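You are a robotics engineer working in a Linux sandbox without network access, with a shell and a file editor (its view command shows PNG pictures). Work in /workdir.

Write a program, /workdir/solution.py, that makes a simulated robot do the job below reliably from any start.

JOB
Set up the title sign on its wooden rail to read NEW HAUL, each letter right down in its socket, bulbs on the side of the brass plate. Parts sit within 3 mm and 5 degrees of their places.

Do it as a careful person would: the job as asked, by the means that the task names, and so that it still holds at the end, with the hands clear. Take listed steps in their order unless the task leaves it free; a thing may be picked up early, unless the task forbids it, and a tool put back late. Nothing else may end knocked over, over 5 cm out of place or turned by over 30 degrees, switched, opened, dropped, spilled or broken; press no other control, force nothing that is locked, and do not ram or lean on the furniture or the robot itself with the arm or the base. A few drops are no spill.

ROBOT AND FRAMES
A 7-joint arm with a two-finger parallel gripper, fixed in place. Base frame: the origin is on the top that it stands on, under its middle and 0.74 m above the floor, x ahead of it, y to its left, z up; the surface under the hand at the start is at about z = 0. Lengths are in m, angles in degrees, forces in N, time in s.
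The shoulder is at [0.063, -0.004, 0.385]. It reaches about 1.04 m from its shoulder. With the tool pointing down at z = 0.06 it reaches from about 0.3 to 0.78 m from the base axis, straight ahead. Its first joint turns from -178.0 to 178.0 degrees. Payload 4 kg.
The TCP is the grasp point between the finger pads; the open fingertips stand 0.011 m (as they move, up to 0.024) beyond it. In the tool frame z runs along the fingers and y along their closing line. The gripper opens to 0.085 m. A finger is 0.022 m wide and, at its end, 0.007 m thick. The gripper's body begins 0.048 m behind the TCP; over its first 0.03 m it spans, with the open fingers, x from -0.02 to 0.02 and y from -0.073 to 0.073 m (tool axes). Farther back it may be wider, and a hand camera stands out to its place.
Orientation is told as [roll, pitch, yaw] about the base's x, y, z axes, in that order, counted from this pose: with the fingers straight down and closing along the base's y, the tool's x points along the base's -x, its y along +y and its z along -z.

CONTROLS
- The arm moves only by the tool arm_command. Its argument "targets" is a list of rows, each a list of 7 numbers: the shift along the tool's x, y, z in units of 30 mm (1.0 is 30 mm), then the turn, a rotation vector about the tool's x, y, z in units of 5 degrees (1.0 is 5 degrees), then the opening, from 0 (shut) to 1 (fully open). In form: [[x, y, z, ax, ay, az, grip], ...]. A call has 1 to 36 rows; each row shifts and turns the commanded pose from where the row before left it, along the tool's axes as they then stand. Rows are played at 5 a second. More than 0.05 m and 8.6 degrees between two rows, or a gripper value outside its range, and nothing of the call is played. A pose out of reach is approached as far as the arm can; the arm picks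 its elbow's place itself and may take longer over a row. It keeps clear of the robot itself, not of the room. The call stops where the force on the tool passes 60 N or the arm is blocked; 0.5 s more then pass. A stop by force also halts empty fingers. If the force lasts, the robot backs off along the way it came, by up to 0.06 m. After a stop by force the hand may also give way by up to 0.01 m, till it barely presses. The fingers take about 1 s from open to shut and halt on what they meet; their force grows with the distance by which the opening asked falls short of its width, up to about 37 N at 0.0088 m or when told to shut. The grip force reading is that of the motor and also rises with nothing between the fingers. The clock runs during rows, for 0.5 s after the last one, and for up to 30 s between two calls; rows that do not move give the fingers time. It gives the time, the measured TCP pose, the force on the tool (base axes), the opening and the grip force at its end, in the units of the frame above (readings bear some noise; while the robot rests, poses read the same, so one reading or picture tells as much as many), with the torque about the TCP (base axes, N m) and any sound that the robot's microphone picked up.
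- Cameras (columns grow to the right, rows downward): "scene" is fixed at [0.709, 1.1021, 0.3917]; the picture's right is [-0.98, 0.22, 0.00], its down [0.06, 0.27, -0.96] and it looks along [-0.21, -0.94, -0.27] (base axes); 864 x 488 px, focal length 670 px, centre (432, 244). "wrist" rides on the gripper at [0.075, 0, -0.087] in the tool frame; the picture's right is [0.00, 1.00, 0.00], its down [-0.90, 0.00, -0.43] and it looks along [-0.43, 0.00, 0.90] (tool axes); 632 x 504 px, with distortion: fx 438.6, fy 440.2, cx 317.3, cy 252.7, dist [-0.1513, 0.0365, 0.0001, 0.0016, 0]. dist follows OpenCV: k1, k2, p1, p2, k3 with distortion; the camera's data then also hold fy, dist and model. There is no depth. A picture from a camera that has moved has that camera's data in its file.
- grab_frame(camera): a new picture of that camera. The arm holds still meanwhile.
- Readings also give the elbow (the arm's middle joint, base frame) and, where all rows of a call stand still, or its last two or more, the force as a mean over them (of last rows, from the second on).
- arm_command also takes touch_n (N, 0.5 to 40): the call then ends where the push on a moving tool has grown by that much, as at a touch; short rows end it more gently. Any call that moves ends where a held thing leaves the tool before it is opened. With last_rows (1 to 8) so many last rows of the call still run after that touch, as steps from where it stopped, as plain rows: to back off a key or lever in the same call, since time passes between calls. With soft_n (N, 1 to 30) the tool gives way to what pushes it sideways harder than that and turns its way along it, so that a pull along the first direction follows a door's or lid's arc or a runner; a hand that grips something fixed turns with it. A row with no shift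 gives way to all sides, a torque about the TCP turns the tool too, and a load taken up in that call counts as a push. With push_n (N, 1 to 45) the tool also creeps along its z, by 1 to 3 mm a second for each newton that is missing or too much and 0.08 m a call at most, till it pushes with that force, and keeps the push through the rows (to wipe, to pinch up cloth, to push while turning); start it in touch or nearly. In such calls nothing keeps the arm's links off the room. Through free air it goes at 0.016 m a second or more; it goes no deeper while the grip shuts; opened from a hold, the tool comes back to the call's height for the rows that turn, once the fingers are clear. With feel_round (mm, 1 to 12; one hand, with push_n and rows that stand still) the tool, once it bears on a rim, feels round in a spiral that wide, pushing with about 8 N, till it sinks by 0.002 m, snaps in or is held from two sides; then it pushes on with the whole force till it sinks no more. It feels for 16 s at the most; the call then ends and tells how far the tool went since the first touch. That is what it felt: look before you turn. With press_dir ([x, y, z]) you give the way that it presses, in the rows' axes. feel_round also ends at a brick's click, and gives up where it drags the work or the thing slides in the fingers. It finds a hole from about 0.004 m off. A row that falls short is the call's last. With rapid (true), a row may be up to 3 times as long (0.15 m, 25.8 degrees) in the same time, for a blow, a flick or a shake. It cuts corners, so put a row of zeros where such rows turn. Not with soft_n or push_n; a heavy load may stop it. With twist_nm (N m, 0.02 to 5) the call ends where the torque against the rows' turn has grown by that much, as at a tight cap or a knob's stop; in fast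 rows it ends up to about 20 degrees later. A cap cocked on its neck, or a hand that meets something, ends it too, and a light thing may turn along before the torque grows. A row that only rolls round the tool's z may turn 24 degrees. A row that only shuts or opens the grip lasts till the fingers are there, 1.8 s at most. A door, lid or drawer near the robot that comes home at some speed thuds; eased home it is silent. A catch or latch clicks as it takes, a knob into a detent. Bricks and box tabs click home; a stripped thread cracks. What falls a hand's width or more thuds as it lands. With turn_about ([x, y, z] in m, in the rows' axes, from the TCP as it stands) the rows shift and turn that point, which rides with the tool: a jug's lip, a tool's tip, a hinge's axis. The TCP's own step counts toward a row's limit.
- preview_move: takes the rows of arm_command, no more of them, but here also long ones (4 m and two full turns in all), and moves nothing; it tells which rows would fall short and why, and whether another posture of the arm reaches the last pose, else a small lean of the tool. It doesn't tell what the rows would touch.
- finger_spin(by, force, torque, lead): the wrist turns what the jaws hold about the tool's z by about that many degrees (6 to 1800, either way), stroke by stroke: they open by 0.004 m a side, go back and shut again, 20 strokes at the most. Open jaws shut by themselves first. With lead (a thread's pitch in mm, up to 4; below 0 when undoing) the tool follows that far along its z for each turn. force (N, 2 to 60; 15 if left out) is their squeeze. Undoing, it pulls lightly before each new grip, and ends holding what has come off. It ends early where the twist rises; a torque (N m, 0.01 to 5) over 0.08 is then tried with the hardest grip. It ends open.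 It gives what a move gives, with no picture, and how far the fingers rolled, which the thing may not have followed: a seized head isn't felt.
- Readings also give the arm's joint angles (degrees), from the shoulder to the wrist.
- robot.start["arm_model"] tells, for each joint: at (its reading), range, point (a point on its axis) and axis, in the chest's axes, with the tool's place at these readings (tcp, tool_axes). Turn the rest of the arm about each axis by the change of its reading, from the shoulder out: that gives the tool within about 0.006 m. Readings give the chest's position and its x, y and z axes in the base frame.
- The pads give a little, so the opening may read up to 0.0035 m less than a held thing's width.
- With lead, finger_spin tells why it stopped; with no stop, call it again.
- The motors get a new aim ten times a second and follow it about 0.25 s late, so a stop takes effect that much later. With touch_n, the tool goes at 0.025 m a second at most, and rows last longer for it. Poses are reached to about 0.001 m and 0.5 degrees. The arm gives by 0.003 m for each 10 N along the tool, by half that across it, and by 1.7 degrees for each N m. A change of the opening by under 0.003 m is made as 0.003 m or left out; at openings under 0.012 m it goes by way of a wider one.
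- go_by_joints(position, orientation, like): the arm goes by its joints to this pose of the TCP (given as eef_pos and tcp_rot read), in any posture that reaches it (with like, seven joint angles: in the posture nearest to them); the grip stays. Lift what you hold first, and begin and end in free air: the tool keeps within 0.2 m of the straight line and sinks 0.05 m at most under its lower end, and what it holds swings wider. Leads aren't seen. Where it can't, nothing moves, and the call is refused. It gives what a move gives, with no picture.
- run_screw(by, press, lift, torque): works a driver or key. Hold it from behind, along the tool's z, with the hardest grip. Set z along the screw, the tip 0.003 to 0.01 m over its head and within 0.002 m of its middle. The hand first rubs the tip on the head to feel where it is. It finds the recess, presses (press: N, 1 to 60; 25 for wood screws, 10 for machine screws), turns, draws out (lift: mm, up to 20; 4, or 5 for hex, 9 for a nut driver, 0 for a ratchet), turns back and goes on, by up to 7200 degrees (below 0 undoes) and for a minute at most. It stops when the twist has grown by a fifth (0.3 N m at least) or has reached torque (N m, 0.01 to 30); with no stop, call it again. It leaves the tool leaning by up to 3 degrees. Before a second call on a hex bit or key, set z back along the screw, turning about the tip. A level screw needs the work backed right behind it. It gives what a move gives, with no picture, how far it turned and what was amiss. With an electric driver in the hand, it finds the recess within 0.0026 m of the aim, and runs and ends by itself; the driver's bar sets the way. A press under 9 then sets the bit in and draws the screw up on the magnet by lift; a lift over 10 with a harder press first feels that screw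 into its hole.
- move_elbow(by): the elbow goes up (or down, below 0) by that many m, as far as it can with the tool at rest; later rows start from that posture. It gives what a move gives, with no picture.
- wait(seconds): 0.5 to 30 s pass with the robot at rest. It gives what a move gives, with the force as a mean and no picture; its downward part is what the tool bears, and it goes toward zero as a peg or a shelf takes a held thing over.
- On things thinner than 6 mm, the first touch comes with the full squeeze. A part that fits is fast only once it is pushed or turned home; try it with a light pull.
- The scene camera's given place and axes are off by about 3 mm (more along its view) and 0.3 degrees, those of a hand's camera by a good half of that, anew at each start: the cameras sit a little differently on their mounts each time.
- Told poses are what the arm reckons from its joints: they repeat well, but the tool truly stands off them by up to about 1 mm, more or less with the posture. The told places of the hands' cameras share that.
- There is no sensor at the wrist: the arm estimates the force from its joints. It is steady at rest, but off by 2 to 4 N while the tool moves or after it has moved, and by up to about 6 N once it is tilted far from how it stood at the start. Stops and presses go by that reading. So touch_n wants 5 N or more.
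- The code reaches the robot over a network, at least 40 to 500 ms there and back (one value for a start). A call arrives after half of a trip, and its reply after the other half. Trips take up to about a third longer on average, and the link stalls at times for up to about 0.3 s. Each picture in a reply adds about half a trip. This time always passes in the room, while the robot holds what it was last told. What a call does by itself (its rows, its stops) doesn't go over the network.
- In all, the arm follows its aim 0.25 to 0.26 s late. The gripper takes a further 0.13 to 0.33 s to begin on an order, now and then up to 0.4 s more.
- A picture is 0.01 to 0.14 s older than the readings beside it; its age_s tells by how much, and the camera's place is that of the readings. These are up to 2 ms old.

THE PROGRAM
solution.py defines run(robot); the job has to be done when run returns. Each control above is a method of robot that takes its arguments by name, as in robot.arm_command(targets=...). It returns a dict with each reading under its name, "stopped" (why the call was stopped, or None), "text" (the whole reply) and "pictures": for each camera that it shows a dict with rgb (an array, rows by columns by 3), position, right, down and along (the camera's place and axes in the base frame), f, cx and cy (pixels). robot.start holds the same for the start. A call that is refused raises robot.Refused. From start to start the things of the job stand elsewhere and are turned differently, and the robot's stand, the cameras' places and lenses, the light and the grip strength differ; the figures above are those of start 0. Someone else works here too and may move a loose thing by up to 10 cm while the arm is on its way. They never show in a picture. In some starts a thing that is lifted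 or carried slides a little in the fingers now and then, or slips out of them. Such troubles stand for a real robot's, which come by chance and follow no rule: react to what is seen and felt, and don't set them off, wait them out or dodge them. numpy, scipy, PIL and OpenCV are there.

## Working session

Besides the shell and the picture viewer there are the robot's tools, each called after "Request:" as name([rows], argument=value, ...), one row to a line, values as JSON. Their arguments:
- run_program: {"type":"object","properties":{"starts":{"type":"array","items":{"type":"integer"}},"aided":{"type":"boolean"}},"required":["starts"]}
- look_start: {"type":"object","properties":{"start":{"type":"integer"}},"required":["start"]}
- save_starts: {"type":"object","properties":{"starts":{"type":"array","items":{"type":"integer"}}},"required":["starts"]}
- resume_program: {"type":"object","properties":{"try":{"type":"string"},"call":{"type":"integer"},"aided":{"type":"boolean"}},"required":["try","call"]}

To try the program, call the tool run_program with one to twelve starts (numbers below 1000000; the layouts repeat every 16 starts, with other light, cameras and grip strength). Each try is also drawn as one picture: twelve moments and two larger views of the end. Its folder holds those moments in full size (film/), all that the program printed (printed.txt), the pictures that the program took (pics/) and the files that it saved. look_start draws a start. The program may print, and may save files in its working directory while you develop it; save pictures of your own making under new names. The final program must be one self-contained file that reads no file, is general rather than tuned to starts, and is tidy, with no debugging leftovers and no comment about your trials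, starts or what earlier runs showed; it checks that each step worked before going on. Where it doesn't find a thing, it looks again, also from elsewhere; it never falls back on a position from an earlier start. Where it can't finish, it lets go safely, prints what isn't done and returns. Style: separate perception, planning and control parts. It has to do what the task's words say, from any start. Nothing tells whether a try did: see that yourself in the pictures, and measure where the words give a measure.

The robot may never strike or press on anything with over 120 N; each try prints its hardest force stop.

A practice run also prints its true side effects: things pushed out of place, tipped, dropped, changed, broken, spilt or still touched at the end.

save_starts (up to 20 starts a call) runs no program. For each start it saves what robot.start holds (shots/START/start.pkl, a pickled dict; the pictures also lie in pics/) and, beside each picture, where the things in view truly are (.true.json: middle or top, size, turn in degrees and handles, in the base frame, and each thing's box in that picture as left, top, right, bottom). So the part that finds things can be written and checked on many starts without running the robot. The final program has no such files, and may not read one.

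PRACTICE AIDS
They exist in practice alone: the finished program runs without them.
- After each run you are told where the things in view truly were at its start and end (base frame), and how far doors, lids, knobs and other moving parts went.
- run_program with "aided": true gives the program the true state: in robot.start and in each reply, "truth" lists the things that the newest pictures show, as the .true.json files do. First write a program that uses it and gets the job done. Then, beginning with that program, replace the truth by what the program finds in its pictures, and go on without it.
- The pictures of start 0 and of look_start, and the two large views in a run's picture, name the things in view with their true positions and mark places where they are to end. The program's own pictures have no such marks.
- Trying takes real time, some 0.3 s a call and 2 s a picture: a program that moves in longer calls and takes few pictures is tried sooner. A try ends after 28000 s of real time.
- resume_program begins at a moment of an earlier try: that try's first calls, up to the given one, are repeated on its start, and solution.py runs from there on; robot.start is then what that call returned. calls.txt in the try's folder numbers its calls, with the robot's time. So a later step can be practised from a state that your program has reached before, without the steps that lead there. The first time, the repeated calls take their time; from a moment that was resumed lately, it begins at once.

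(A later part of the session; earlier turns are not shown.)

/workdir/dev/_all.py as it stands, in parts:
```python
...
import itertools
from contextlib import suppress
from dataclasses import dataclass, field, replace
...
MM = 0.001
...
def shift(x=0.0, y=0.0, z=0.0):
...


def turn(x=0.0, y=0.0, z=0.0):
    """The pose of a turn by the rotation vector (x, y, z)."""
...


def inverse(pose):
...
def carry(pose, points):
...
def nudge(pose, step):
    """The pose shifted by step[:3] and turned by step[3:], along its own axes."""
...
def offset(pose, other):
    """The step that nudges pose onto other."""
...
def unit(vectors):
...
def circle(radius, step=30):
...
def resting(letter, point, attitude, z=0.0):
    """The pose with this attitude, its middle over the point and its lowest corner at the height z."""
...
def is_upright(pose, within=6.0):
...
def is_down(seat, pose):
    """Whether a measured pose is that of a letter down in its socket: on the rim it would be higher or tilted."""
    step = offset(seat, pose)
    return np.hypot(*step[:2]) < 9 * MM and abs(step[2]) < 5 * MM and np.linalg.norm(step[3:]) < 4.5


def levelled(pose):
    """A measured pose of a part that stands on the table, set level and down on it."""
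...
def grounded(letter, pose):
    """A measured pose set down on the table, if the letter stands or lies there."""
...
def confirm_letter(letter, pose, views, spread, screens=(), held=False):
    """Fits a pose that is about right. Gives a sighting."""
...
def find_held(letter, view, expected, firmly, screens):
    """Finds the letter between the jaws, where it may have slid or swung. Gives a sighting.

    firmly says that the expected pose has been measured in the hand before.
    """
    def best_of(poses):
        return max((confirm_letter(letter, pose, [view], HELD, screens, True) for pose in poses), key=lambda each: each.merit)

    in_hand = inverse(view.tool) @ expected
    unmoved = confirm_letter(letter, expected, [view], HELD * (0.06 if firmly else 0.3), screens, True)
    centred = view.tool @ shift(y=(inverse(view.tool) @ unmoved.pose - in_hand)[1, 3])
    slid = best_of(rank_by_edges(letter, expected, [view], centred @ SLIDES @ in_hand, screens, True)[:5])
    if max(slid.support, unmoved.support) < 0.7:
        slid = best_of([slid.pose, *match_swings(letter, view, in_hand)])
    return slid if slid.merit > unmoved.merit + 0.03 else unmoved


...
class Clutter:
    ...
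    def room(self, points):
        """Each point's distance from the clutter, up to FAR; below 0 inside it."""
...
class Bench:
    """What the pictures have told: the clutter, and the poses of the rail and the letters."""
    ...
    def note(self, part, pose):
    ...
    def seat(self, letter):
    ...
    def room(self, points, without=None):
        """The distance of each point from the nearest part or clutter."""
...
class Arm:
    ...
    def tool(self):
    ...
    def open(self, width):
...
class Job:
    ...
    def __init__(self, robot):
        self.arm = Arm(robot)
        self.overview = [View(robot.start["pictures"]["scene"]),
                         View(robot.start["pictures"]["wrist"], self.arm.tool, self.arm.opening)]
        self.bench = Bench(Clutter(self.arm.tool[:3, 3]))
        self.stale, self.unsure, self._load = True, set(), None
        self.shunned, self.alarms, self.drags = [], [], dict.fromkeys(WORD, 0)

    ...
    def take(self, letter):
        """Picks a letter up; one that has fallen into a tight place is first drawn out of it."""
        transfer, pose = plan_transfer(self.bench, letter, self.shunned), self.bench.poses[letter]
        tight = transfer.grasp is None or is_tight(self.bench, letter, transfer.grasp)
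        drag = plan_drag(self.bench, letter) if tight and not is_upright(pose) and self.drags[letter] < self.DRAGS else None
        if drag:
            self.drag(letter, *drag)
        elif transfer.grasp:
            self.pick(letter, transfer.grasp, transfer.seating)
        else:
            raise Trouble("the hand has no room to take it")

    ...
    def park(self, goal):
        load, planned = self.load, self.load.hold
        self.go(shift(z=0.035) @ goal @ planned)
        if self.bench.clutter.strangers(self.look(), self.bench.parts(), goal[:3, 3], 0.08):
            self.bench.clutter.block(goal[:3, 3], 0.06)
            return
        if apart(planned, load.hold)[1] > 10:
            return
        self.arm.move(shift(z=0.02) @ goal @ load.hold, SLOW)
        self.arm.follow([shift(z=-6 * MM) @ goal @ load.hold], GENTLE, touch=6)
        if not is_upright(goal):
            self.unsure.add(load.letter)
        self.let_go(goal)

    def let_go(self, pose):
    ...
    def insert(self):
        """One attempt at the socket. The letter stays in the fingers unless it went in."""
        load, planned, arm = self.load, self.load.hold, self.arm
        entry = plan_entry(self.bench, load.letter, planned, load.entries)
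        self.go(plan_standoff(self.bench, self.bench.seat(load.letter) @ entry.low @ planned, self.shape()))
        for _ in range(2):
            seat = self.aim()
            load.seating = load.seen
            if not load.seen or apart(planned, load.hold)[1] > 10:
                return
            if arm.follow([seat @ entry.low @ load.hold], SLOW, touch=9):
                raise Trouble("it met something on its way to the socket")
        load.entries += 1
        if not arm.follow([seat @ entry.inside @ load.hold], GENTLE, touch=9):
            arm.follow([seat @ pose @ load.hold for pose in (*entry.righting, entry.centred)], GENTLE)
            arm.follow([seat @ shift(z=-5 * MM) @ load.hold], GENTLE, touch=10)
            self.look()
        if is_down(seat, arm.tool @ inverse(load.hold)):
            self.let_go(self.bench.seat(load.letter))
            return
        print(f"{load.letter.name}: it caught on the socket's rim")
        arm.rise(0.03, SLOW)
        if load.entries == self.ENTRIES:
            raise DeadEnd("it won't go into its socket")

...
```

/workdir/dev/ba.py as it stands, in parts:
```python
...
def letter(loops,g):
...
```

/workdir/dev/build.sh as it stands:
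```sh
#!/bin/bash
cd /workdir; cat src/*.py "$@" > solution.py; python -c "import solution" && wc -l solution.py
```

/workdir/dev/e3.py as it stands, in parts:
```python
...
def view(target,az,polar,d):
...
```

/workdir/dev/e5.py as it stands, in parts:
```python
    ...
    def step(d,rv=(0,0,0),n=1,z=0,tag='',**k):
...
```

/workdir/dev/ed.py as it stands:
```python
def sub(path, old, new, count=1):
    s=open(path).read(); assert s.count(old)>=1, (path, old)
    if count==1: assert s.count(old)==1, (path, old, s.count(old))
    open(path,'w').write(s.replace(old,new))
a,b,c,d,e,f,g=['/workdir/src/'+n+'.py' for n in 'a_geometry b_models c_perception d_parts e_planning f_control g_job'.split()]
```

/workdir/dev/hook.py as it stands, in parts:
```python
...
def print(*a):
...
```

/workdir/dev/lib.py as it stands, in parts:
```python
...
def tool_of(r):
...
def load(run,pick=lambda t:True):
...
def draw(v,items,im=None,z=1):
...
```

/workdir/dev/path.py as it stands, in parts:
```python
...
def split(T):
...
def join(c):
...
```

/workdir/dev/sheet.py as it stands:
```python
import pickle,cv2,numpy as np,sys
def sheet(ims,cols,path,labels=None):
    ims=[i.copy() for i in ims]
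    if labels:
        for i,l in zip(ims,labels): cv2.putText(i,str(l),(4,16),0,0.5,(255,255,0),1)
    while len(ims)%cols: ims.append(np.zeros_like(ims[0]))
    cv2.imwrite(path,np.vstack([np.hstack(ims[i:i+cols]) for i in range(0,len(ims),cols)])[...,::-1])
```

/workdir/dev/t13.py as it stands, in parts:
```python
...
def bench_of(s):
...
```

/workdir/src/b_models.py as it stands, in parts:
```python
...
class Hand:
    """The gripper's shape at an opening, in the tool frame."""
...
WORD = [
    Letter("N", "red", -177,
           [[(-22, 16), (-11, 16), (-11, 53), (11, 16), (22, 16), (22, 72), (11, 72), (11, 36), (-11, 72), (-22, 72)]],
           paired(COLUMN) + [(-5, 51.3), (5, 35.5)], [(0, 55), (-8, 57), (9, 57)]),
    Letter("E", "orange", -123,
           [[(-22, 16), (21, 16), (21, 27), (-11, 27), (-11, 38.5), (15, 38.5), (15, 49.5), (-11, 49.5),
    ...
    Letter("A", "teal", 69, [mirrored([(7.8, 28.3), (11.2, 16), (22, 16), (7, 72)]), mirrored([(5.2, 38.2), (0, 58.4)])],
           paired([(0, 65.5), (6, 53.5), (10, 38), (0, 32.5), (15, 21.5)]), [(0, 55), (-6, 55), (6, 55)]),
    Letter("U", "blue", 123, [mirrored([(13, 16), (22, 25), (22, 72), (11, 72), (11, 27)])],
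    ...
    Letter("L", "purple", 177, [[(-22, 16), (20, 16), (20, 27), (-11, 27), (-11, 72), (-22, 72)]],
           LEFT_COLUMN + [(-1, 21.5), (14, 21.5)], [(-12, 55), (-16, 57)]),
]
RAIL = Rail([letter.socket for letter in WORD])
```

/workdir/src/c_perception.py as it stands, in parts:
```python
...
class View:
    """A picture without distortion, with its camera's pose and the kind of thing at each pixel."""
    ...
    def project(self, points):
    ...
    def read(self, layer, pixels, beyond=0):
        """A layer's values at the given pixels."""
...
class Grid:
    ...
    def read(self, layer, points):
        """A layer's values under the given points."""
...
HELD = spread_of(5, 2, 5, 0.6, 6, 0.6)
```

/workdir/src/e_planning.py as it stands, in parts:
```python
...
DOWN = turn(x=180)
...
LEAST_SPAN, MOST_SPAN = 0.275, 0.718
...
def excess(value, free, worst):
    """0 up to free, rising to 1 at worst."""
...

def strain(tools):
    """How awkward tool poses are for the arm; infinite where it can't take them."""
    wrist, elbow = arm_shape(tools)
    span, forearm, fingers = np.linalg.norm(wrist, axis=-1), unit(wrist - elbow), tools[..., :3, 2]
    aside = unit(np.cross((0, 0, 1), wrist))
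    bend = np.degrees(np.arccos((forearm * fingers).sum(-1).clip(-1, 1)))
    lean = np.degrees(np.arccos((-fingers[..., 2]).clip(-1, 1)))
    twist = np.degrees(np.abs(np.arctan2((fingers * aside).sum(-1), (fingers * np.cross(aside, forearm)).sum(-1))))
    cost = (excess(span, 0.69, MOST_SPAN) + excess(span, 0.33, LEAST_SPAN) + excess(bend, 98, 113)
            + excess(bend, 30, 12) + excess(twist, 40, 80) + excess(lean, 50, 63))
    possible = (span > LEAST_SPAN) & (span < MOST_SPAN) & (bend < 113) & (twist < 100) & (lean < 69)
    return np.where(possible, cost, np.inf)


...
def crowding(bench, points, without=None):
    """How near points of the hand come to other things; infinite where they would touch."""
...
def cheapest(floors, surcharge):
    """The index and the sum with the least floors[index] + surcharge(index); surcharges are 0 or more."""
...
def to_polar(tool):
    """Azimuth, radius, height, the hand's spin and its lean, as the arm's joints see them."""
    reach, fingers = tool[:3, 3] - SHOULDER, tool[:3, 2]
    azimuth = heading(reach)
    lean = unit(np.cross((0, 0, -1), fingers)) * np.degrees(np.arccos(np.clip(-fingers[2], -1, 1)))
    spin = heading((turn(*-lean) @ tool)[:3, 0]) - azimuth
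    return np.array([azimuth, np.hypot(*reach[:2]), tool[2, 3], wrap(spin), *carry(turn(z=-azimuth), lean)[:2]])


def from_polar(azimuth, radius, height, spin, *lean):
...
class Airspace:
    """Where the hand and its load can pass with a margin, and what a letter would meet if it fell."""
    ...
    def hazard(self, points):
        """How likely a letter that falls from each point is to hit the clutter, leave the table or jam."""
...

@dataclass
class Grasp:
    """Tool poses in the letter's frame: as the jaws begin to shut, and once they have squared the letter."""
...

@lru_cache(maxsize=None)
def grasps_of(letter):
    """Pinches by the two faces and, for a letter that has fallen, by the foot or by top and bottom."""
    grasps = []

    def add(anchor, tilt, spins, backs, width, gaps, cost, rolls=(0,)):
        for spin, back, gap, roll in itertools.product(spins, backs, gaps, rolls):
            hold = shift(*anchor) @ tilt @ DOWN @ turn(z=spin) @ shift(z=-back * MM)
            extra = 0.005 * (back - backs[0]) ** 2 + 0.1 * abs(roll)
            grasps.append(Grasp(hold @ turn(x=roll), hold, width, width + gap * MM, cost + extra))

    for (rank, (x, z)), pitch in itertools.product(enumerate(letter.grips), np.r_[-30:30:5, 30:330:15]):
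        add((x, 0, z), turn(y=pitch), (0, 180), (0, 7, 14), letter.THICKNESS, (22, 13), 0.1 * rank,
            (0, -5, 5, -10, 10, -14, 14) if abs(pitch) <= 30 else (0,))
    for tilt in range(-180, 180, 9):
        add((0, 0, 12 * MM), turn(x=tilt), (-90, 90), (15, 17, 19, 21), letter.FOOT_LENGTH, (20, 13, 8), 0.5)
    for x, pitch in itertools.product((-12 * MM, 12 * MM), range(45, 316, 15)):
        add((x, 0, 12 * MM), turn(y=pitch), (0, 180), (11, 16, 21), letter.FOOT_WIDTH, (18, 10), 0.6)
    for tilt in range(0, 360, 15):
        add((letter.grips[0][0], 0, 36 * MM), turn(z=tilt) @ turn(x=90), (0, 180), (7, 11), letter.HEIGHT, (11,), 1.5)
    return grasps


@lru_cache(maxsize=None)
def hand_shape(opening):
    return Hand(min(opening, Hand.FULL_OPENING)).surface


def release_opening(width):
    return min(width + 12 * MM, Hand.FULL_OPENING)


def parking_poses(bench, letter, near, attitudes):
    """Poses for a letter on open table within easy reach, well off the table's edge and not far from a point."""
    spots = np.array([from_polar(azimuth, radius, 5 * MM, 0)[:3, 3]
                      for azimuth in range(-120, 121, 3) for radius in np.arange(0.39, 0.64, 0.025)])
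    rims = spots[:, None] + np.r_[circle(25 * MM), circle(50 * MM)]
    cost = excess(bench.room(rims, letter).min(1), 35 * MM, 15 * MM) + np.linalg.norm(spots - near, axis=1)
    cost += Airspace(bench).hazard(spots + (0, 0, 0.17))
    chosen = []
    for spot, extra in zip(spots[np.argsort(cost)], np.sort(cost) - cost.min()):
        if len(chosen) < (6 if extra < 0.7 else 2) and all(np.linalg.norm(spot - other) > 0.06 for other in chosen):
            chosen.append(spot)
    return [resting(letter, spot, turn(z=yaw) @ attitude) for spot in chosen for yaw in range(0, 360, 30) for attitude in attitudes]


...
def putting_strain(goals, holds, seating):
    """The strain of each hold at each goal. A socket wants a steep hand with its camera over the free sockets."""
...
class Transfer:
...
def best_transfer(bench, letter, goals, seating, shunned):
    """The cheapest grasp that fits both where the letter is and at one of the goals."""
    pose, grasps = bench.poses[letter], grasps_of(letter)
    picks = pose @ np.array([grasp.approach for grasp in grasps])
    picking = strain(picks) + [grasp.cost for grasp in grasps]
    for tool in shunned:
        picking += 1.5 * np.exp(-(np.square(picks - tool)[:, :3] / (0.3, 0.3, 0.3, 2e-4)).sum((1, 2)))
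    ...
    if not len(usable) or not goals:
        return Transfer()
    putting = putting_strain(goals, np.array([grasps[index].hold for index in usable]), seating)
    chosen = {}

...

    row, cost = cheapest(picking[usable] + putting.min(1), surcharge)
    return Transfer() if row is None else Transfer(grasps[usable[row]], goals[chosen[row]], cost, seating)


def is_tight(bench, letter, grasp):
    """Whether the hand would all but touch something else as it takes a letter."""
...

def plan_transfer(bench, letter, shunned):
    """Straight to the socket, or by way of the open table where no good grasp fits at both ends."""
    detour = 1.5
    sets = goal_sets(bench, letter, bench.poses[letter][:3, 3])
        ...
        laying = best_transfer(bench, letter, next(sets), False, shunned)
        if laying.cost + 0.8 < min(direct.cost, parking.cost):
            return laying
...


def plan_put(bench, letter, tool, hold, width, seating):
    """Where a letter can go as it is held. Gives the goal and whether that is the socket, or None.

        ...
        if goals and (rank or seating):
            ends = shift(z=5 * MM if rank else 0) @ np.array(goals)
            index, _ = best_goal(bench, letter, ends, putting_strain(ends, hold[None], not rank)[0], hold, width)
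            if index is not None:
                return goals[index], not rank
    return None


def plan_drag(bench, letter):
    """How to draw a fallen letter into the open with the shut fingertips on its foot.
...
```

```bash
cd /workdir && cat dev/show.py; python - <<'E'
import sys; sys.path.insert(0,'dev')
from lib import *
L=pickle.load(open('runs/018_start39/log.pkl','rb'))
ims=[]
for n in (306,311,381):
    r=L[n]; last=L[n-1]; v=View(r['pictures']['wrist'],tool_of(last),last['gripper_width'])
    l=WORD[3]
    E=v.tool@inverse(shift(-.006,0,.055)@DOWN)
    print(n,r['tag'])
    for dy in (0,2,4,-2,-4):
        s=confirm_letter(l,E@shift(y=dy*MM),[v],HELD*.3,(),True); print(dy,'%.2f %.2f'%(s.overlap,s.support),offset(E,s.pose)*[1e3,1e3,1e3,1,1,1])
    im=draw(v,[(l,E)],z=2); c=np.int32(v.project(carry(E,l.MIDDLE))*2); ims.append(im[max(0,c[1]-330):c[1]+270,c[0]-220:c[0]+220].copy())
sheet(ims,3,'v/a.png')
E
awk '$1>=290 && $1<=306' runs/018_start39/notes.txt | grep -v "find_standing\|find_at_socket\|best_tr\|plan_put" | cut -c1-150
```

```text
from lib import *
# show.py RUN call[k]... : crops of pictures; k adds kinds
L,V=load(sys.argv[1]); idx=[i for i,r in enumerate(L) if i and r.get('pictures') and 'wrist' in r['pictures']]
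ims=[]
for c in sys.argv[2:]:
    v=V[idx.index(int(c.rstrip('k')))]; ims+=[u8(v)[70:470,156:556].copy()]+([PAL[v.kinds][70:470,156:556].copy()] if c.endswith('k') else [])
    cv2.putText(ims[-1],c,(5,25),0,.8,(255,255,255),2)
sheet(ims,4,'v/a.png')
306 pick
0 0.71 0.16 [-0.964  0.27   0.164 -0.012  0.823 -0.028]
2 0.71 0.22 [-1.273  2.752 -0.787  0.005  0.111  0.016]
4 0.70 0.17 [-0.407  3.291  0.682  0.     0.668 -0.075]
-2 0.65 0.17 [-1.086 -1.351 -0.051 -0.01   0.724 -0.015]
-4 0.48 0.10 [-1.658 -4.329  0.04  -0.001  1.612 -0.018]
311 insert/aim
0 0.68 0.17 [ 0.395  0.022  0.515 -0.114  0.151  0.024]
2 0.71 0.22 [ 0.979  1.702  0.393  0.025 -0.708  0.005]
4 0.64 0.21 [ 1.456  3.763  0.921 -0.01  -0.654  0.05 ]
-2 0.60 0.12 [-1.381 -1.636 -0.251 -0.019  1.425 -0.006]
-4 0.47 0.12 [-1.326 -4.121 -0.153  0.007  1.425 -0.018]
381 pick
0 0.84 0.62 [ 0.295 -0.017  0.606 -0.001 -0.293 -0.047]
2 0.96 0.92 [ 0.268  2.526  0.525 -0.469 -0.303 -0.213]
4 0.96 0.90 [ 0.268  2.567  0.523 -0.444 -0.303 -0.228]
-2 0.74 0.53 [ 0.304 -1.739  0.613 -0.051 -0.308 -0.046]
-4 0.59 0.39 [ 0.309 -4.241  0.624 -0.    -0.316 -0.048]
291 plan_transfer H seat True cost 0.7 hold [11.0 0.0 -57.0 -0.0 5.0 0.0] roll 0 open 40
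297 track_letter H ov 1.00 sup 0.97 shown 0.7 bulbs 0 lead 0 at [557.1 2.5 0.2 0.0 0.1 145.1] moved [-1.1 0.8 0.2 0.1 -0.0 0.3]
300 track_letter H ov 1.00 sup 0.99 shown 0.8 bulbs 0 lead 0 at [557.3 2.5 0.2 0.1 0.1 145.2] moved [-0.1 -0.1 0.2 0.1 -0.0 0.1]
306 find_held H ov 0.90 sup 0.76 moved [0.2 2.8 0.9 0.2 -0.5 -0.6]
```

View /workdir/v/a.png

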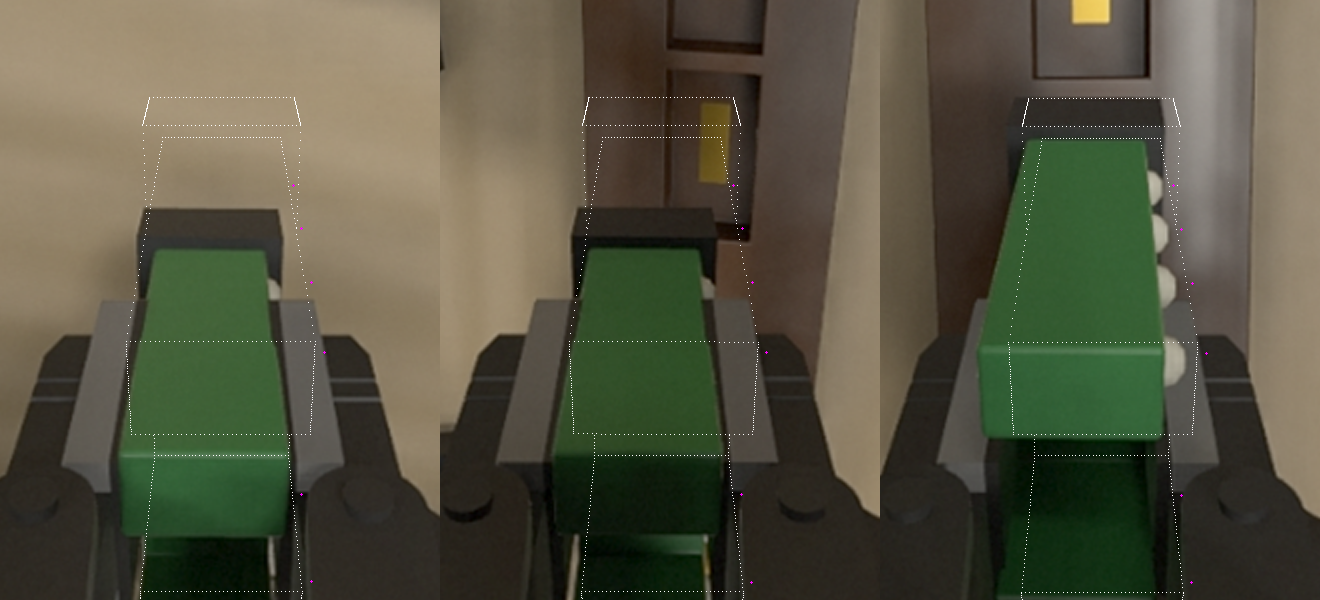

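```bash
cd /workdir/dev && cp -r ../src src_before_lay && python - <<'E'
from ed import *
sub(d,"""    return np.hypot(*step[:2]) < 9 * MM and abs(step[2]) < 5 * MM and np.linalg.norm(step[3:]) < 4.5""",
"""    return np.hypot(*step[:2]) < 9 * MM and -9 * MM < step[2] < 5 * MM and np.linalg.norm(step[3:]) < 4.5""")
sub(d,"""    firmly says that the expected pose has been measured in the hand before.
    \"\"\"
    def best_of(poses):
        return max((confirm_letter(letter, pose, [view], HELD, screens, True) for pose in poses), key=lambda each: each.merit)

    in_hand = inverse(view.tool) @ expected
    unmoved = confirm_letter(letter, expected, [view], HELD * (0.06 if firmly else 0.3), screens, True)
""","""    firmly says that the expected pose has been measured in the hand before; since then the letter
    can only have moved in the plane of the pads.
    \"\"\"
    def best_of(poses):
        spread = HELD * (1, 0.1, 1, 0.1, 1, 0.1) if firmly else HELD
        return max((confirm_letter(letter, pose, [view], spread, screens, True) for pose in poses), key=lambda each: each.merit)

    in_hand = inverse(view.tool) @ expected
    unmoved = confirm_letter(letter, expected, [view], HELD * (0.06 if firmly else 0.3), screens, True)
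""")
sub(g,"""        print(f"{load.letter.name}: it caught on the socket's rim")
""","""        print(f"{load.letter.name}: it caught on the socket's rim")
        load.measured = False
""")
s=open(e).read()
i=s.index("def parking_poses("); j=s.index("@dataclass\nclass Transfer")
s=s[:i]+'''@lru_cache(maxsize=None)
def lying_attitudes(letter):
    """How a letter comes to rest on its back, its front and each of its sides."""
    def height(attitude):
        return -carry(attitude, letter.corners - letter.MIDDLE)[:, 2].min()

    return [min((turn(*axis * angle) for angle in range(86, 130)), key=height) for axis in circle(1, 90)]


def parking_spots(bench, letter, near):
    """Points on open table within easy reach, well off its edge and not far from a point, each with a cost."""
    spots = np.array([from_polar(azimuth, radius, 5 * MM, 0)[:3, 3]
                      for azimuth in range(-120, 121, 3) for radius in np.arange(0.39, 0.64, 0.025)])
    rims = spots[:, None] + np.r_[circle(25 * MM), circle(50 * MM)]
    costs = excess(bench.room(rims, letter).min(1), 35 * MM, 15 * MM) + np.linalg.norm(spots - near, axis=1)
    costs += Airspace(bench).hazard(spots + (0, 0, 0.17))
    chosen = []
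    for spot, cost in zip(spots[np.argsort(costs)], np.sort(costs) - costs.min()):
        if len(chosen) < 6 and all(np.linalg.norm(spot - other) > 0.07 for other, _ in chosen):
            chosen.append((spot, cost))
    return chosen


def parking_goals(letter, spots, attitude):
    return [(resting(letter, spot, turn(z=yaw) @ attitude), cost) for spot, cost in spots for yaw in range(0, 360, 30)]


def laying_goals(bench, letter, spots, attitude):
    """Goals for a letter in a lying attitude; their costs include that of standing it up from there."""
    def is_feasible(grasp):
        shape, flat = hand_shape(grasp.width), resting(letter, np.zeros(3), attitude)
        return all((pose @ grasp.hold)[2, 2] < -0.4 and carry(pose @ grasp.hold, shape)[:, 2].min() > 3 * MM
                   for pose in (flat, np.eye(4)))

    grasps = list(filter(is_feasible, grasps_of(letter)))
    holds = np.array([grasp.hold for grasp in grasps]).reshape(-1, 4, 4)
    standing = [grasp.cost for grasp in grasps] + leaning(holds) + slanting(holds)
    for pose, cost in parking_goals(letter, spots, attitude):
        _, raising = cheapest(strain(pose @ holds) + standing, lambda index: crowding(
            bench, carry(pose @ holds[index], hand_shape(grasps[index].opening)), letter))
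        if raising < np.inf:
            yield pose, cost + raising


def goal_sets(bench, letter, near):
    """Where to take a letter, in order of progress: its socket, upright on the table, or lying in the open.

    Each set lists (pose, cost) pairs.
    """
    yield [(bench.seat(letter), 0.0)]
    spots = parking_spots(bench, letter, near)
    yield parking_goals(letter, spots, np.eye(4))
    yield [goal for attitude in lying_attitudes(letter) for goal in laying_goals(bench, letter, spots, attitude)]


def slanting(holds):
    """A letter is safest in a hand that comes straight from its top."""
    return 0.4 * excess(holds[:, 2, 2], -1, -0.955).clip(0, 1)


def putting_costs(goals, holds, seating):
    """The cost of each hold at each goal. A socket wants a steep hand with its camera over the free sockets."""
    poses, costs = map(np.array, zip(*goals))
    costs = costs + strain(poses @ holds[:, None]) + slanting(holds)[:, None]
    if seating:
        costs += np.where(lean_of(holds) < 36, excess(lean_of(holds), 0, 24) + 2.5 * (holds[:, 0, 0] < 0), np.inf)[:, None]
    return costs


def best_goal(bench, letter, goals, costs, hold, width, slack=0.0):
    """The pose of the cheapest goal at which the hand has room to let go, or None, and its cost."""
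    shape = hand_shape(release_opening(width))
    index, cost = cheapest(costs, lambda each: crowding(bench, carry(goals[each][0] @ hold, shape) + (0, 0, slack), letter))
    return None if index is None else goals[index][0], cost


'''+s[j:]
open(e,'w').write(s)
sub(e,"""    putting = putting_strain(goals,""","""    putting = putting_costs(goals,""")
sub(e,"""Transfer(grasps[usable[row]], goals[chosen[row]], cost, seating)""","""Transfer(grasps[usable[row]], chosen[row], cost, seating)""")
sub(e,"""def plan_transfer(bench, letter, shunned):
    \"\"\"Straight to the socket, or by way of the open table where no good grasp fits at both ends.\"\"\"
""","""def plan_transfer(bench, letter, shunned, lays):
    \"\"\"Straight to the socket, or by way of the open table where no good grasp fits at both ends.

    A fallen letter that is hard to stand up is first laid down another way, the less readily the more lays it has had.
    \"\"\"
""")
sub(e,"""        if laying.cost + 0.8 < min(direct.cost, parking.cost):""","""        if laying.cost + lays < min(direct.cost, parking.cost):""")
sub(e,"""            ends = shift(z=5 * MM if rank else 0) @ np.array(goals)
            index, _ = best_goal(bench, letter, ends, putting_strain(ends, hold[None], not rank)[0], hold, width)
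            if index is not None:
                return goals[index], not rank
""","""            costs = putting_costs(goals, hold[None], not rank)[0]
            goal, _ = best_goal(bench, letter, goals, costs, hold, width, 5 * MM if rank else 0)
            if goal is not None:
                return goal, not rank
""")
sub(e,"""def strain(tools):""","""def lean_of(tools):
    \"\"\"By how much the fingers point away from straight down.\"\"\"
    return np.degrees(np.arccos((-tools[..., 2, 2]).clip(-1, 1)))


def leaning(tools):
    return np.where(lean_of(tools) < 69, excess(lean_of(tools), 50, 63), np.inf)


def strain(tools):""")
sub(e,"""    lean = np.degrees(np.arccos((-fingers[..., 2]).clip(-1, 1)))
    twist""","""    twist""")
sub(e,"""excess(twist, 40, 80) + excess(lean, 50, 63))
    possible = (span > LEAST_SPAN) & (span < MOST_SPAN) & (bend < 113) & (twist < 100) & (lean < 69)
    return np.where(possible, cost, np.inf)""","""excess(twist, 40, 80) + leaning(tools))
    return np.where((span > LEAST_SPAN) & (span < MOST_SPAN) & (bend < 113) & (twist < 100), cost, np.inf)""")
sub(e,"""unit(np.cross((0, 0, -1), fingers)) * np.degrees(np.arccos(np.clip(-fingers[2], -1, 1)))""","""unit(np.cross((0, 0, -1), fingers)) * lean_of(tool)""")
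sub(e,"np.r_[-30:30:5, 30:330:15]","np.r_[-30:30:5, 30:330:15, -53, 53]")
sub(g,"""self.shunned, self.alarms, self.drags = [], [], dict.fromkeys(WORD, 0)""","""self.shunned, self.alarms, self.drags, self.lays = [], [], Counter(), Counter()""")
sub(g,"""plan_transfer(self.bench, letter, self.shunned), self""","""plan_transfer(self.bench, letter, self.shunned, self.lays[letter]), self""")
sub(g,"""            self.unsure.add(load.letter)
        self.let_go(goal)""","""            self.unsure.add(load.letter)
            self.lays[load.letter] += 1
        self.let_go(goal)""")
sub(a,"from contextlib","from collections import Counter\nfrom contextlib")
E
cat t13.py | head -20; cat > t23.py <<'E'
from lib import *
# which grasps can stand up each letter from each lying attitude
for l in WORD:
    for att in lying_attitudes(l):
        flat=resting(l,np.zeros(3),att); ok=[]
        for g in grasps_of(l):
            sh=hand_shape(g.width); c=[carry(p@g.hold,sh)[:,2].min() for p in (flat,np.eye(4))]
            le=[float(lean_of(p@g.hold)) for p in (flat,np.eye(4))]
            if min(c)>3*MM and max(le)<66: ok.append((g.cost+float(leaning(flat@g.hold)+leaning(g.hold)),g.width*1e3,le,min(c)*1e3,offset(DOWN,g.hold)[:3]*1e3))
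        ok.sort(key=lambda x:x[0])
        print(l.name,np.round(offset(np.eye(4),att)[3:5]),len(ok),*[('c%.1f w%.0f lean %.0f/%.0f clear %.0f at %s'%(o[0],o[1],*o[2],o[3],np.round(o[4]))) for o in ok[:1]])
E
cd .. && python dev/t23.py
```

```text
from lib import *
def desc(t,b,l):
    if t.grasp is None: return 'NONE'
    g=t.grasp; e=Rotation.from_matrix((g.hold@inverse(DOWN))[:3,:3]).as_rotvec(degrees=True) if g.hold[0,0]>0 else Rotation.from_matrix((g.hold@turn(z=180)@inverse(DOWN))[:3,:3]).as_rotvec(degrees=True)
    return '%s %.1f p%+.0f r%.0f o%.0f%s@%.0f,%.0f'%('seat' if t.seating else 'PARK',t.cost,e[1],apart(g.hold,g.approach)[1],g.opening*1e3,'' if g.hold[0,0]>0 else ' FLIP',g.hold[0,3]*1e3,g.hold[2,3]*1e3)
def bench_of(s):
    L,V=load(f'009_start{s}'); T={}
    for v in V: T.update(true_poses(v.truth))
    b=Bench(Clutter(T['rail'][:3,3]))
    for v in V: b.clutter.carve(v)
    b.note(RAIL,T['rail'])
    for l in WORD: b.note(l,T[l.colour])
    return b
if __name__=='__main__':
  for s in (0,1,8,9,13,15):
    b=bench_of(s)
    for l in WORD:
        t0=time.time(); t=plan_transfer(b,l,[]); txt=desc(t,b,l)
        tool=b.poses[l]@t.grasp.approach
        if not t.seating:
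N [93.  0.] 12 c0.7 w48 lean 48/45 clear 4 at [  0. -15. -27.]
N [ 0. 92.] 122 c0.1 w18 lean 47/45 clear 6 at [ -8.   0. -57.]
N [-93.   0.] 12 c0.7 w48 lean 48/45 clear 4 at [  0.  15. -27.]
N [ -0. -92.] 122 c0.2 w18 lean 47/45 clear 7 at [  9.   0. -57.]
E [93.  0.] 12 c0.7 w48 lean 48/45 clear 4 at [  0. -15. -27.]
E [ 0. 93.] 118 c0.1 w18 lean 48/45 clear 7 at [ -9.   0. -57.]
E [-93.   0.] 12 c0.7 w48 lean 48/45 clear 4 at [  0.  15. -27.]
E [ -0. -92.] 118 c0.2 w18 lean 47/45 clear 5 at [  7.   0. -57.]
W [93.  0.] 12 c0.7 w48 lean 48/45 clear 4 at [  0. -15. -27.]
W [ 0. 91.] 214 c0.1 w18 lean 46/45 clear 8 at [ -9.   0. -57.]
W [-93.   0.] 12 c0.7 w48 lean 48/45 clear 4 at [  0.  15. -27.]
W [ -0. -91.] 214 c0.2 w18 lean 46/45 clear 8 at [  9.   0. -57.]
H [93.  0.] 12 c0.7 w48 lean 48/45 clear 4 at [  0. -15. -27.]
H [ 0. 92.] 152 c0.0 w18 lean 47/45 clear 4 at [ -6.   0. -55.]
H [-93.   0.] 12 c0.7 w48 lean 48/45 clear 4 at [  0.  15. -27.]
H [ -0. -92.] 152 c0.1 w18 lean 47/45 clear 4 at [  6.   0. -55.]
A [93.  0.] 12 c0.7 w48 lean 48/45 clear 4 at [  0. -15. -27.]
A [  0. 107.] 2 c1.9 w18 lean 62/45 clear 3 at [-16.   0. -65.]
A [-93.   0.] 12 c0.7 w48 lean 48/45 clear 4 at [  0.  15. -27.]
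A [  -0. -107.] 2 c2.0 w18 lean 62/45 clear 3 at [ 16.   0. -65.]
U [93.  0.] 12 c0.7 w48 lean 48/45 clear 4 at [  0. -15. -27.]
U [ 0. 92.] 78 c0.0 w18 lean 47/45 clear 10 at [-12.   0. -55.]
U [-93.   0.] 12 c0.7 w48 lean 48/45 clear 4 at [  0.  15. -27.]
U [ -0. -92.] 78 c0.1 w18 lean 47/45 clear 10 at [ 12.   0. -55.]
L [93.  0.] 12 c0.7 w48 lean 48/45 clear 4 at [  0. -15. -27.]
L [  0. 124.] 0
L [-93.   0.] 12 c0.7 w48 lean 48/45 clear 4 at [  0.  15. -27.]
L [ -0. -92.] 0
```

```bash
cd /workdir/dev && python - <<'E'
from ed import *
sub(b,"[(0, 55), (-6, 55), (6, 55)]),","[(0, 55), (-6, 55), (6, 55), (-9, 40), (9, 40)]),")
sub(b,"[(-12, 55), (-16, 57)]),","[(-12, 55), (-16, 57), (-16, 42)]),")
sub(e,"""            extra = 0.005 * (back - backs[0]) ** 2 + 0.1 * abs(roll)
            grasps.append(Grasp(hold @ turn(x=roll), hold, width, width + gap * MM, cost + extra))
""","""            if width > letter.THICKNESS or carry(hold, pads)[:, 2].min() > letter.FOOT_HEIGHT + 3 * MM:
                extra = 0.005 * (back - backs[0]) ** 2 + 0.1 * abs(roll)
                grasps.append(Grasp(hold @ turn(x=roll), hold, width, width + gap * MM, cost + extra))
""")
sub(e,"""    grasps = []

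    def add(""","""    grasps, pads = [], Hand(letter.THICKNESS).pieces[0]

    def add(""")
sub(e,"carry(pose @ grasp.hold, shape)[:, 2].min() > 3 * MM","carry(pose @ grasp.hold, shape)[:, 2].min() > 2 * MM")
sub(e,"""    \"\"\"Where to take a letter, in order of progress: its socket, upright on the table, or lying in the open.

    Each set lists (pose, cost) pairs.
    \"\"\"
    yield [(bench.seat(letter), 0.0)]
    spots = parking_spots(bench, letter, near)
    yield parking_goals(letter, spots, np.eye(4))
    yield [goal for attitude in lying_attitudes(letter) for goal in laying_goals(bench, letter, spots, attitude)]
""","""    \"\"\"Where to take a letter, as lists of (pose, cost) pairs in order of progress.

    First comes its socket, then upright on the open table, and last lying there or tipped on one end
    of its foot, so that it settles upright.
    \"\"\"
    yield [(bench.seat(letter), 0.0)]
    spots = parking_spots(bench, letter, near)
    yield parking_goals(letter, spots, np.eye(4))
    tipped = [(pose, cost + 2) for tip in (-20, 20) for pose, cost in parking_goals(letter, spots, turn(y=tip))]
    yield tipped + [goal for attitude in lying_attitudes(letter) for goal in laying_goals(bench, letter, spots, attitude)]
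""")
E
sed -i 's/min(c)>3\*MM/min(c)>2*MM/' t23.py; cd .. && python dev/t23.py | grep "^[AL]"
cat > dev/t24.py <<'E'
from lib import *
from t13 import bench_of
import copy
rng=np.random.default_rng(int(sys.argv[1])); stats={}; worst=0
for s in (0,1,8,9,13,15):
    b0=bench_of(s)
    for k in range(8):
        n=rng.choice([0,1,2,3,4,4,4,5,6,6,6]); l=WORD[n]; b=Bench(copy.deepcopy(b0.clutter),dict(b0.poses))
        for m in WORD[:n]: b.note(m,b.seat(m))
        b.poses.pop(l)
        while True:
            p=carry(b.poses[RAIL],(rng.uniform(-.22,.22),rng.uniform(-.2,.13),0)); f=rng.integers(4)
            P=resting(l,p,turn(z=rng.uniform(0,360))@lying_attitudes(l)[f]); pts=carry(P,np.concatenate([np.linspace(a,c,5) for a,c in l.edges]))
            r=b.room(pts).min()
            if 0<r<(0.004 if k%3==0 else 1): break
        b.note(l,P); txt=''; t0=time.time(); drags=lays=0
        for step in range(8):
            b.note(l,grounded(l,nudge(b.poses[l],rng.normal(size=6)*[1e-3,1e-3,1e-3,1,1,1])))
            t1=time.time(); t=plan_transfer(b,l,[],lays); worst=max(worst,time.time()-t1); tight=t.grasp is None or is_tight(b,l,t.grasp)
            d=plan_drag(b,l) if tight and not is_upright(b.poses[l]) and drags<5 else None
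            if d: drags+=1; txt+=' drag%.0f'%(np.linalg.norm(d[1])*1e3); b.note(l,shift(*d[1])@b.poses[l])
            elif t.grasp:
                near=b.poses.pop(l); pp=plan_put(b,l,shift(z=.04)@near@t.grasp.hold,t.grasp.hold,t.grasp.width,t.seating)
                if pp is None: txt+=' NOPUT'; break
                g=pp[0]; kind='seat' if pp[1] else 'stand' if is_upright(g) else 'tip' if is_upright(g,25) else 'lay'
                txt+=' %s%s(w%.0f,%.1f)'%(kind,'!' if tight else '',t.grasp.width*1e3,t.cost)
                if pp[1]: break
                lays+=kind in('lay','tip'); b.note(l,levelled(g) if kind=='tip' else g)
            else: txt+=' NONE'; break
        if 'NO' in txt or '!' in txt or step>2 or '-v' in sys.argv: print(s,l.name,f,'at',np.round(carry(inverse(b.poses[RAIL]),p)[:2]*1e3),'r%.2f'%np.hypot(*p[:2]),txt,'%.0fs'%(time.time()-t0),flush=True)
        key=' '.join(x.split('(')[0].rstrip('0123456789') for x in txt.split()); stats[key]=stats.get(key,0)+1
print(stats,'worst %.0fs'%worst)
E
nproc; python dev/t23.py >/dev/null; for s in 1 2 3; do (sleep $s; OMP_NUM_THREADS=1 timeout 560 python dev/t24.py $s > /tmp/t24_$s.txt 2>&1) & done; wait; cat /tmp/t24_*.txt
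```

```text
A [93.  0.] 21 c0.6 w48 lean 48/45 clear 3 at [  0. -13. -25.]
A [  0. 107.] 24 c0.7 w18 lean 54/53 clear 6 at [-15.   0. -44.]
A [-93.   0.] 21 c0.6 w48 lean 48/45 clear 3 at [  0.  13. -25.]
A [  -0. -107.] 24 c0.8 w18 lean 54/53 clear 6 at [ 15.   0. -44.]
L [93.  0.] 21 c0.6 w48 lean 48/45 clear 3 at [  0. -13. -25.]
L [  0. 124.] 2 c2.9 w18 lean 64/60 clear 4 at [-28.   0. -49.]
L [-93.   0.] 21 c0.6 w48 lean 48/45 clear 3 at [  0.  13. -25.]
L [ -0. -92.] 8 c1.1 w24 lean 47/45 clear 2 at [  3.   0. -27.]
2
0 A 2 at [38. 77.] r0.69  drag60 lay!(w48,3.0) stand(w48,1.1) seat(w18,0.0) 18s
0 A 0 at [-151.  -73.] r0.82  drag80 lay(w48,2.1) stand(w48,1.1) seat(w18,0.0) 14s
1 L 1 at [-93.  58.] r0.68  drag60 lay(w18,4.8) stand(w18,3.9) seat(w18,0.5) 11s
1 N 0 at [-200.   87.] r0.79  drag40 lay(w48,2.1) stand(w48,1.2) seat(w18,0.0) 15s
8 W 2 at [-196.   77.] r0.77  NONE 8s
9 H 0 at [-148. -155.] r0.72  drag60 lay(w48,2.2) stand(w48,1.2) seat(w18,0.4) 19s
15 E 0 at [ -46. -148.] r0.56  drag40 lay(w72,3.1) stand(w48,1.0) seat(w18,0.0) 21s
{'drag lay! stand seat': 1, 'lay stand seat': 32, 'drag lay stand seat': 5, 'NONE': 1, 'stand seat': 6, 'tip seat': 2, 'drag stand seat': 1} worst 7s
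0 L 2 at [-211.   75.] r0.92  NONE 4s
0 N 1 at [134.  72.] r0.61  drag40 lay(w24,1.7) stand(w18,0.6) seat(w18,1.5) 19s
0 W 0 at [31. 77.] r0.70  drag60 lay!(w48,4.5) stand(w48,1.1) seat(w18,0.3) 19s
1 L 3 at [192.  66.] r0.47  drag100 lay(w24,2.5) stand(w24,1.6) seat(w18,0.5) 12s
8 A 0 at [-155.  -70.] r0.69  drag80 lay(w48,2.1) stand(w48,1.6) seat(w18,0.7) 15s
8 L 2 at [-154.  124.] r0.76  drag60 lay(w48,1.9) stand(w48,1.0) seat(w18,0.6) 7s
9 A 3 at [-68. -58.] r0.66  drag120 lay(w24,2.9) stand(w18,1.2) seat(w18,0.4) 12s
9 W 3 at [  34. -158.] r0.54  drag20 lay(w18,1.2) stand(w18,0.6) seat(w18,0.2) 15s
15 W 0 at [-92.  72.] r0.69  drag60 lay(w48,1.9) stand(w48,1.0) seat(w18,0.0) 22s
15 A 2 at [-209.  -52.] r0.75  drag80 lay(w48,1.9) stand(w48,1.0) seat(w18,0.1) 11s
15 N 0 at [206. -83.] r0.36  drag40 lay(w48,1.9) stand(w48,1.0) seat(w18,0.0) 15s
{'NONE': 1, 'lay stand seat': 25, 'drag lay stand seat': 9, 'stand seat': 8, 'drag lay! stand seat': 1, 'drag stand seat': 2, 'tip seat': 1, 'lay tip seat': 1} worst 7s
0 A 2 at [  98. -128.] r0.57  drag60 lay(w48,2.0) stand(w48,1.1) seat(w18,0.0) 13s
0 L 1 at [105. -51.] r0.58  drag120 lay(w18,4.9) stand(w18,3.7) seat(w18,0.3) 12s
0 N 0 at [ 109. -179.] r0.55  lay(w48,2.1) stand(w48,1.2) stand(w18,0.0) seat(w18,1.5) 10s
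0 A 0 at [-140.   83.] r0.86  drag80 lay(w48,1.9) stand(w48,1.1) seat(w18,0.0) 12s
1 A 0 at [-201.   80.] r0.79  drag100 lay(w48,2.1) stand(w48,1.1) seat(w18,0.0) 10s
9 A 0 at [ 49. -96.] r0.54  drag40 lay(w48,2.1) stand(w48,1.1) seat(w18,0.5) 14s
9 A 1 at [ 58. 125.] r0.64  drag80 lay(w24,2.1) stand(w18,1.1) seat(w18,0.3) 13s
9 L 3 at [-54. -60.] r0.65  drag60 lay(w24,2.5) stand(w24,1.8) seat(w18,0.3) 10s
13 A 3 at [ 73. -63.] r0.48  drag120 lay(w24,2.4) stand(w18,1.5) seat(w18,0.2) 17s
15 A 1 at [-24.  76.] r0.64  drag40 lay(w24,2.5) stand(w18,1.2) seat(w18,0.0) 15s
15 A 1 at [  95. -181.] r0.42  drag40 lay(w18,2.6) stand(w18,1.7) seat(w18,0.0) 12s
{'lay stand seat': 31, 'drag lay stand seat': 10, 'lay stand stand seat': 1, 'stand seat': 5, 'drag stand seat': 1} worst 7s
```

```bash
cd /workdir && dev/build.sh dev/hook.py
```

```text
1973 solution.py
```

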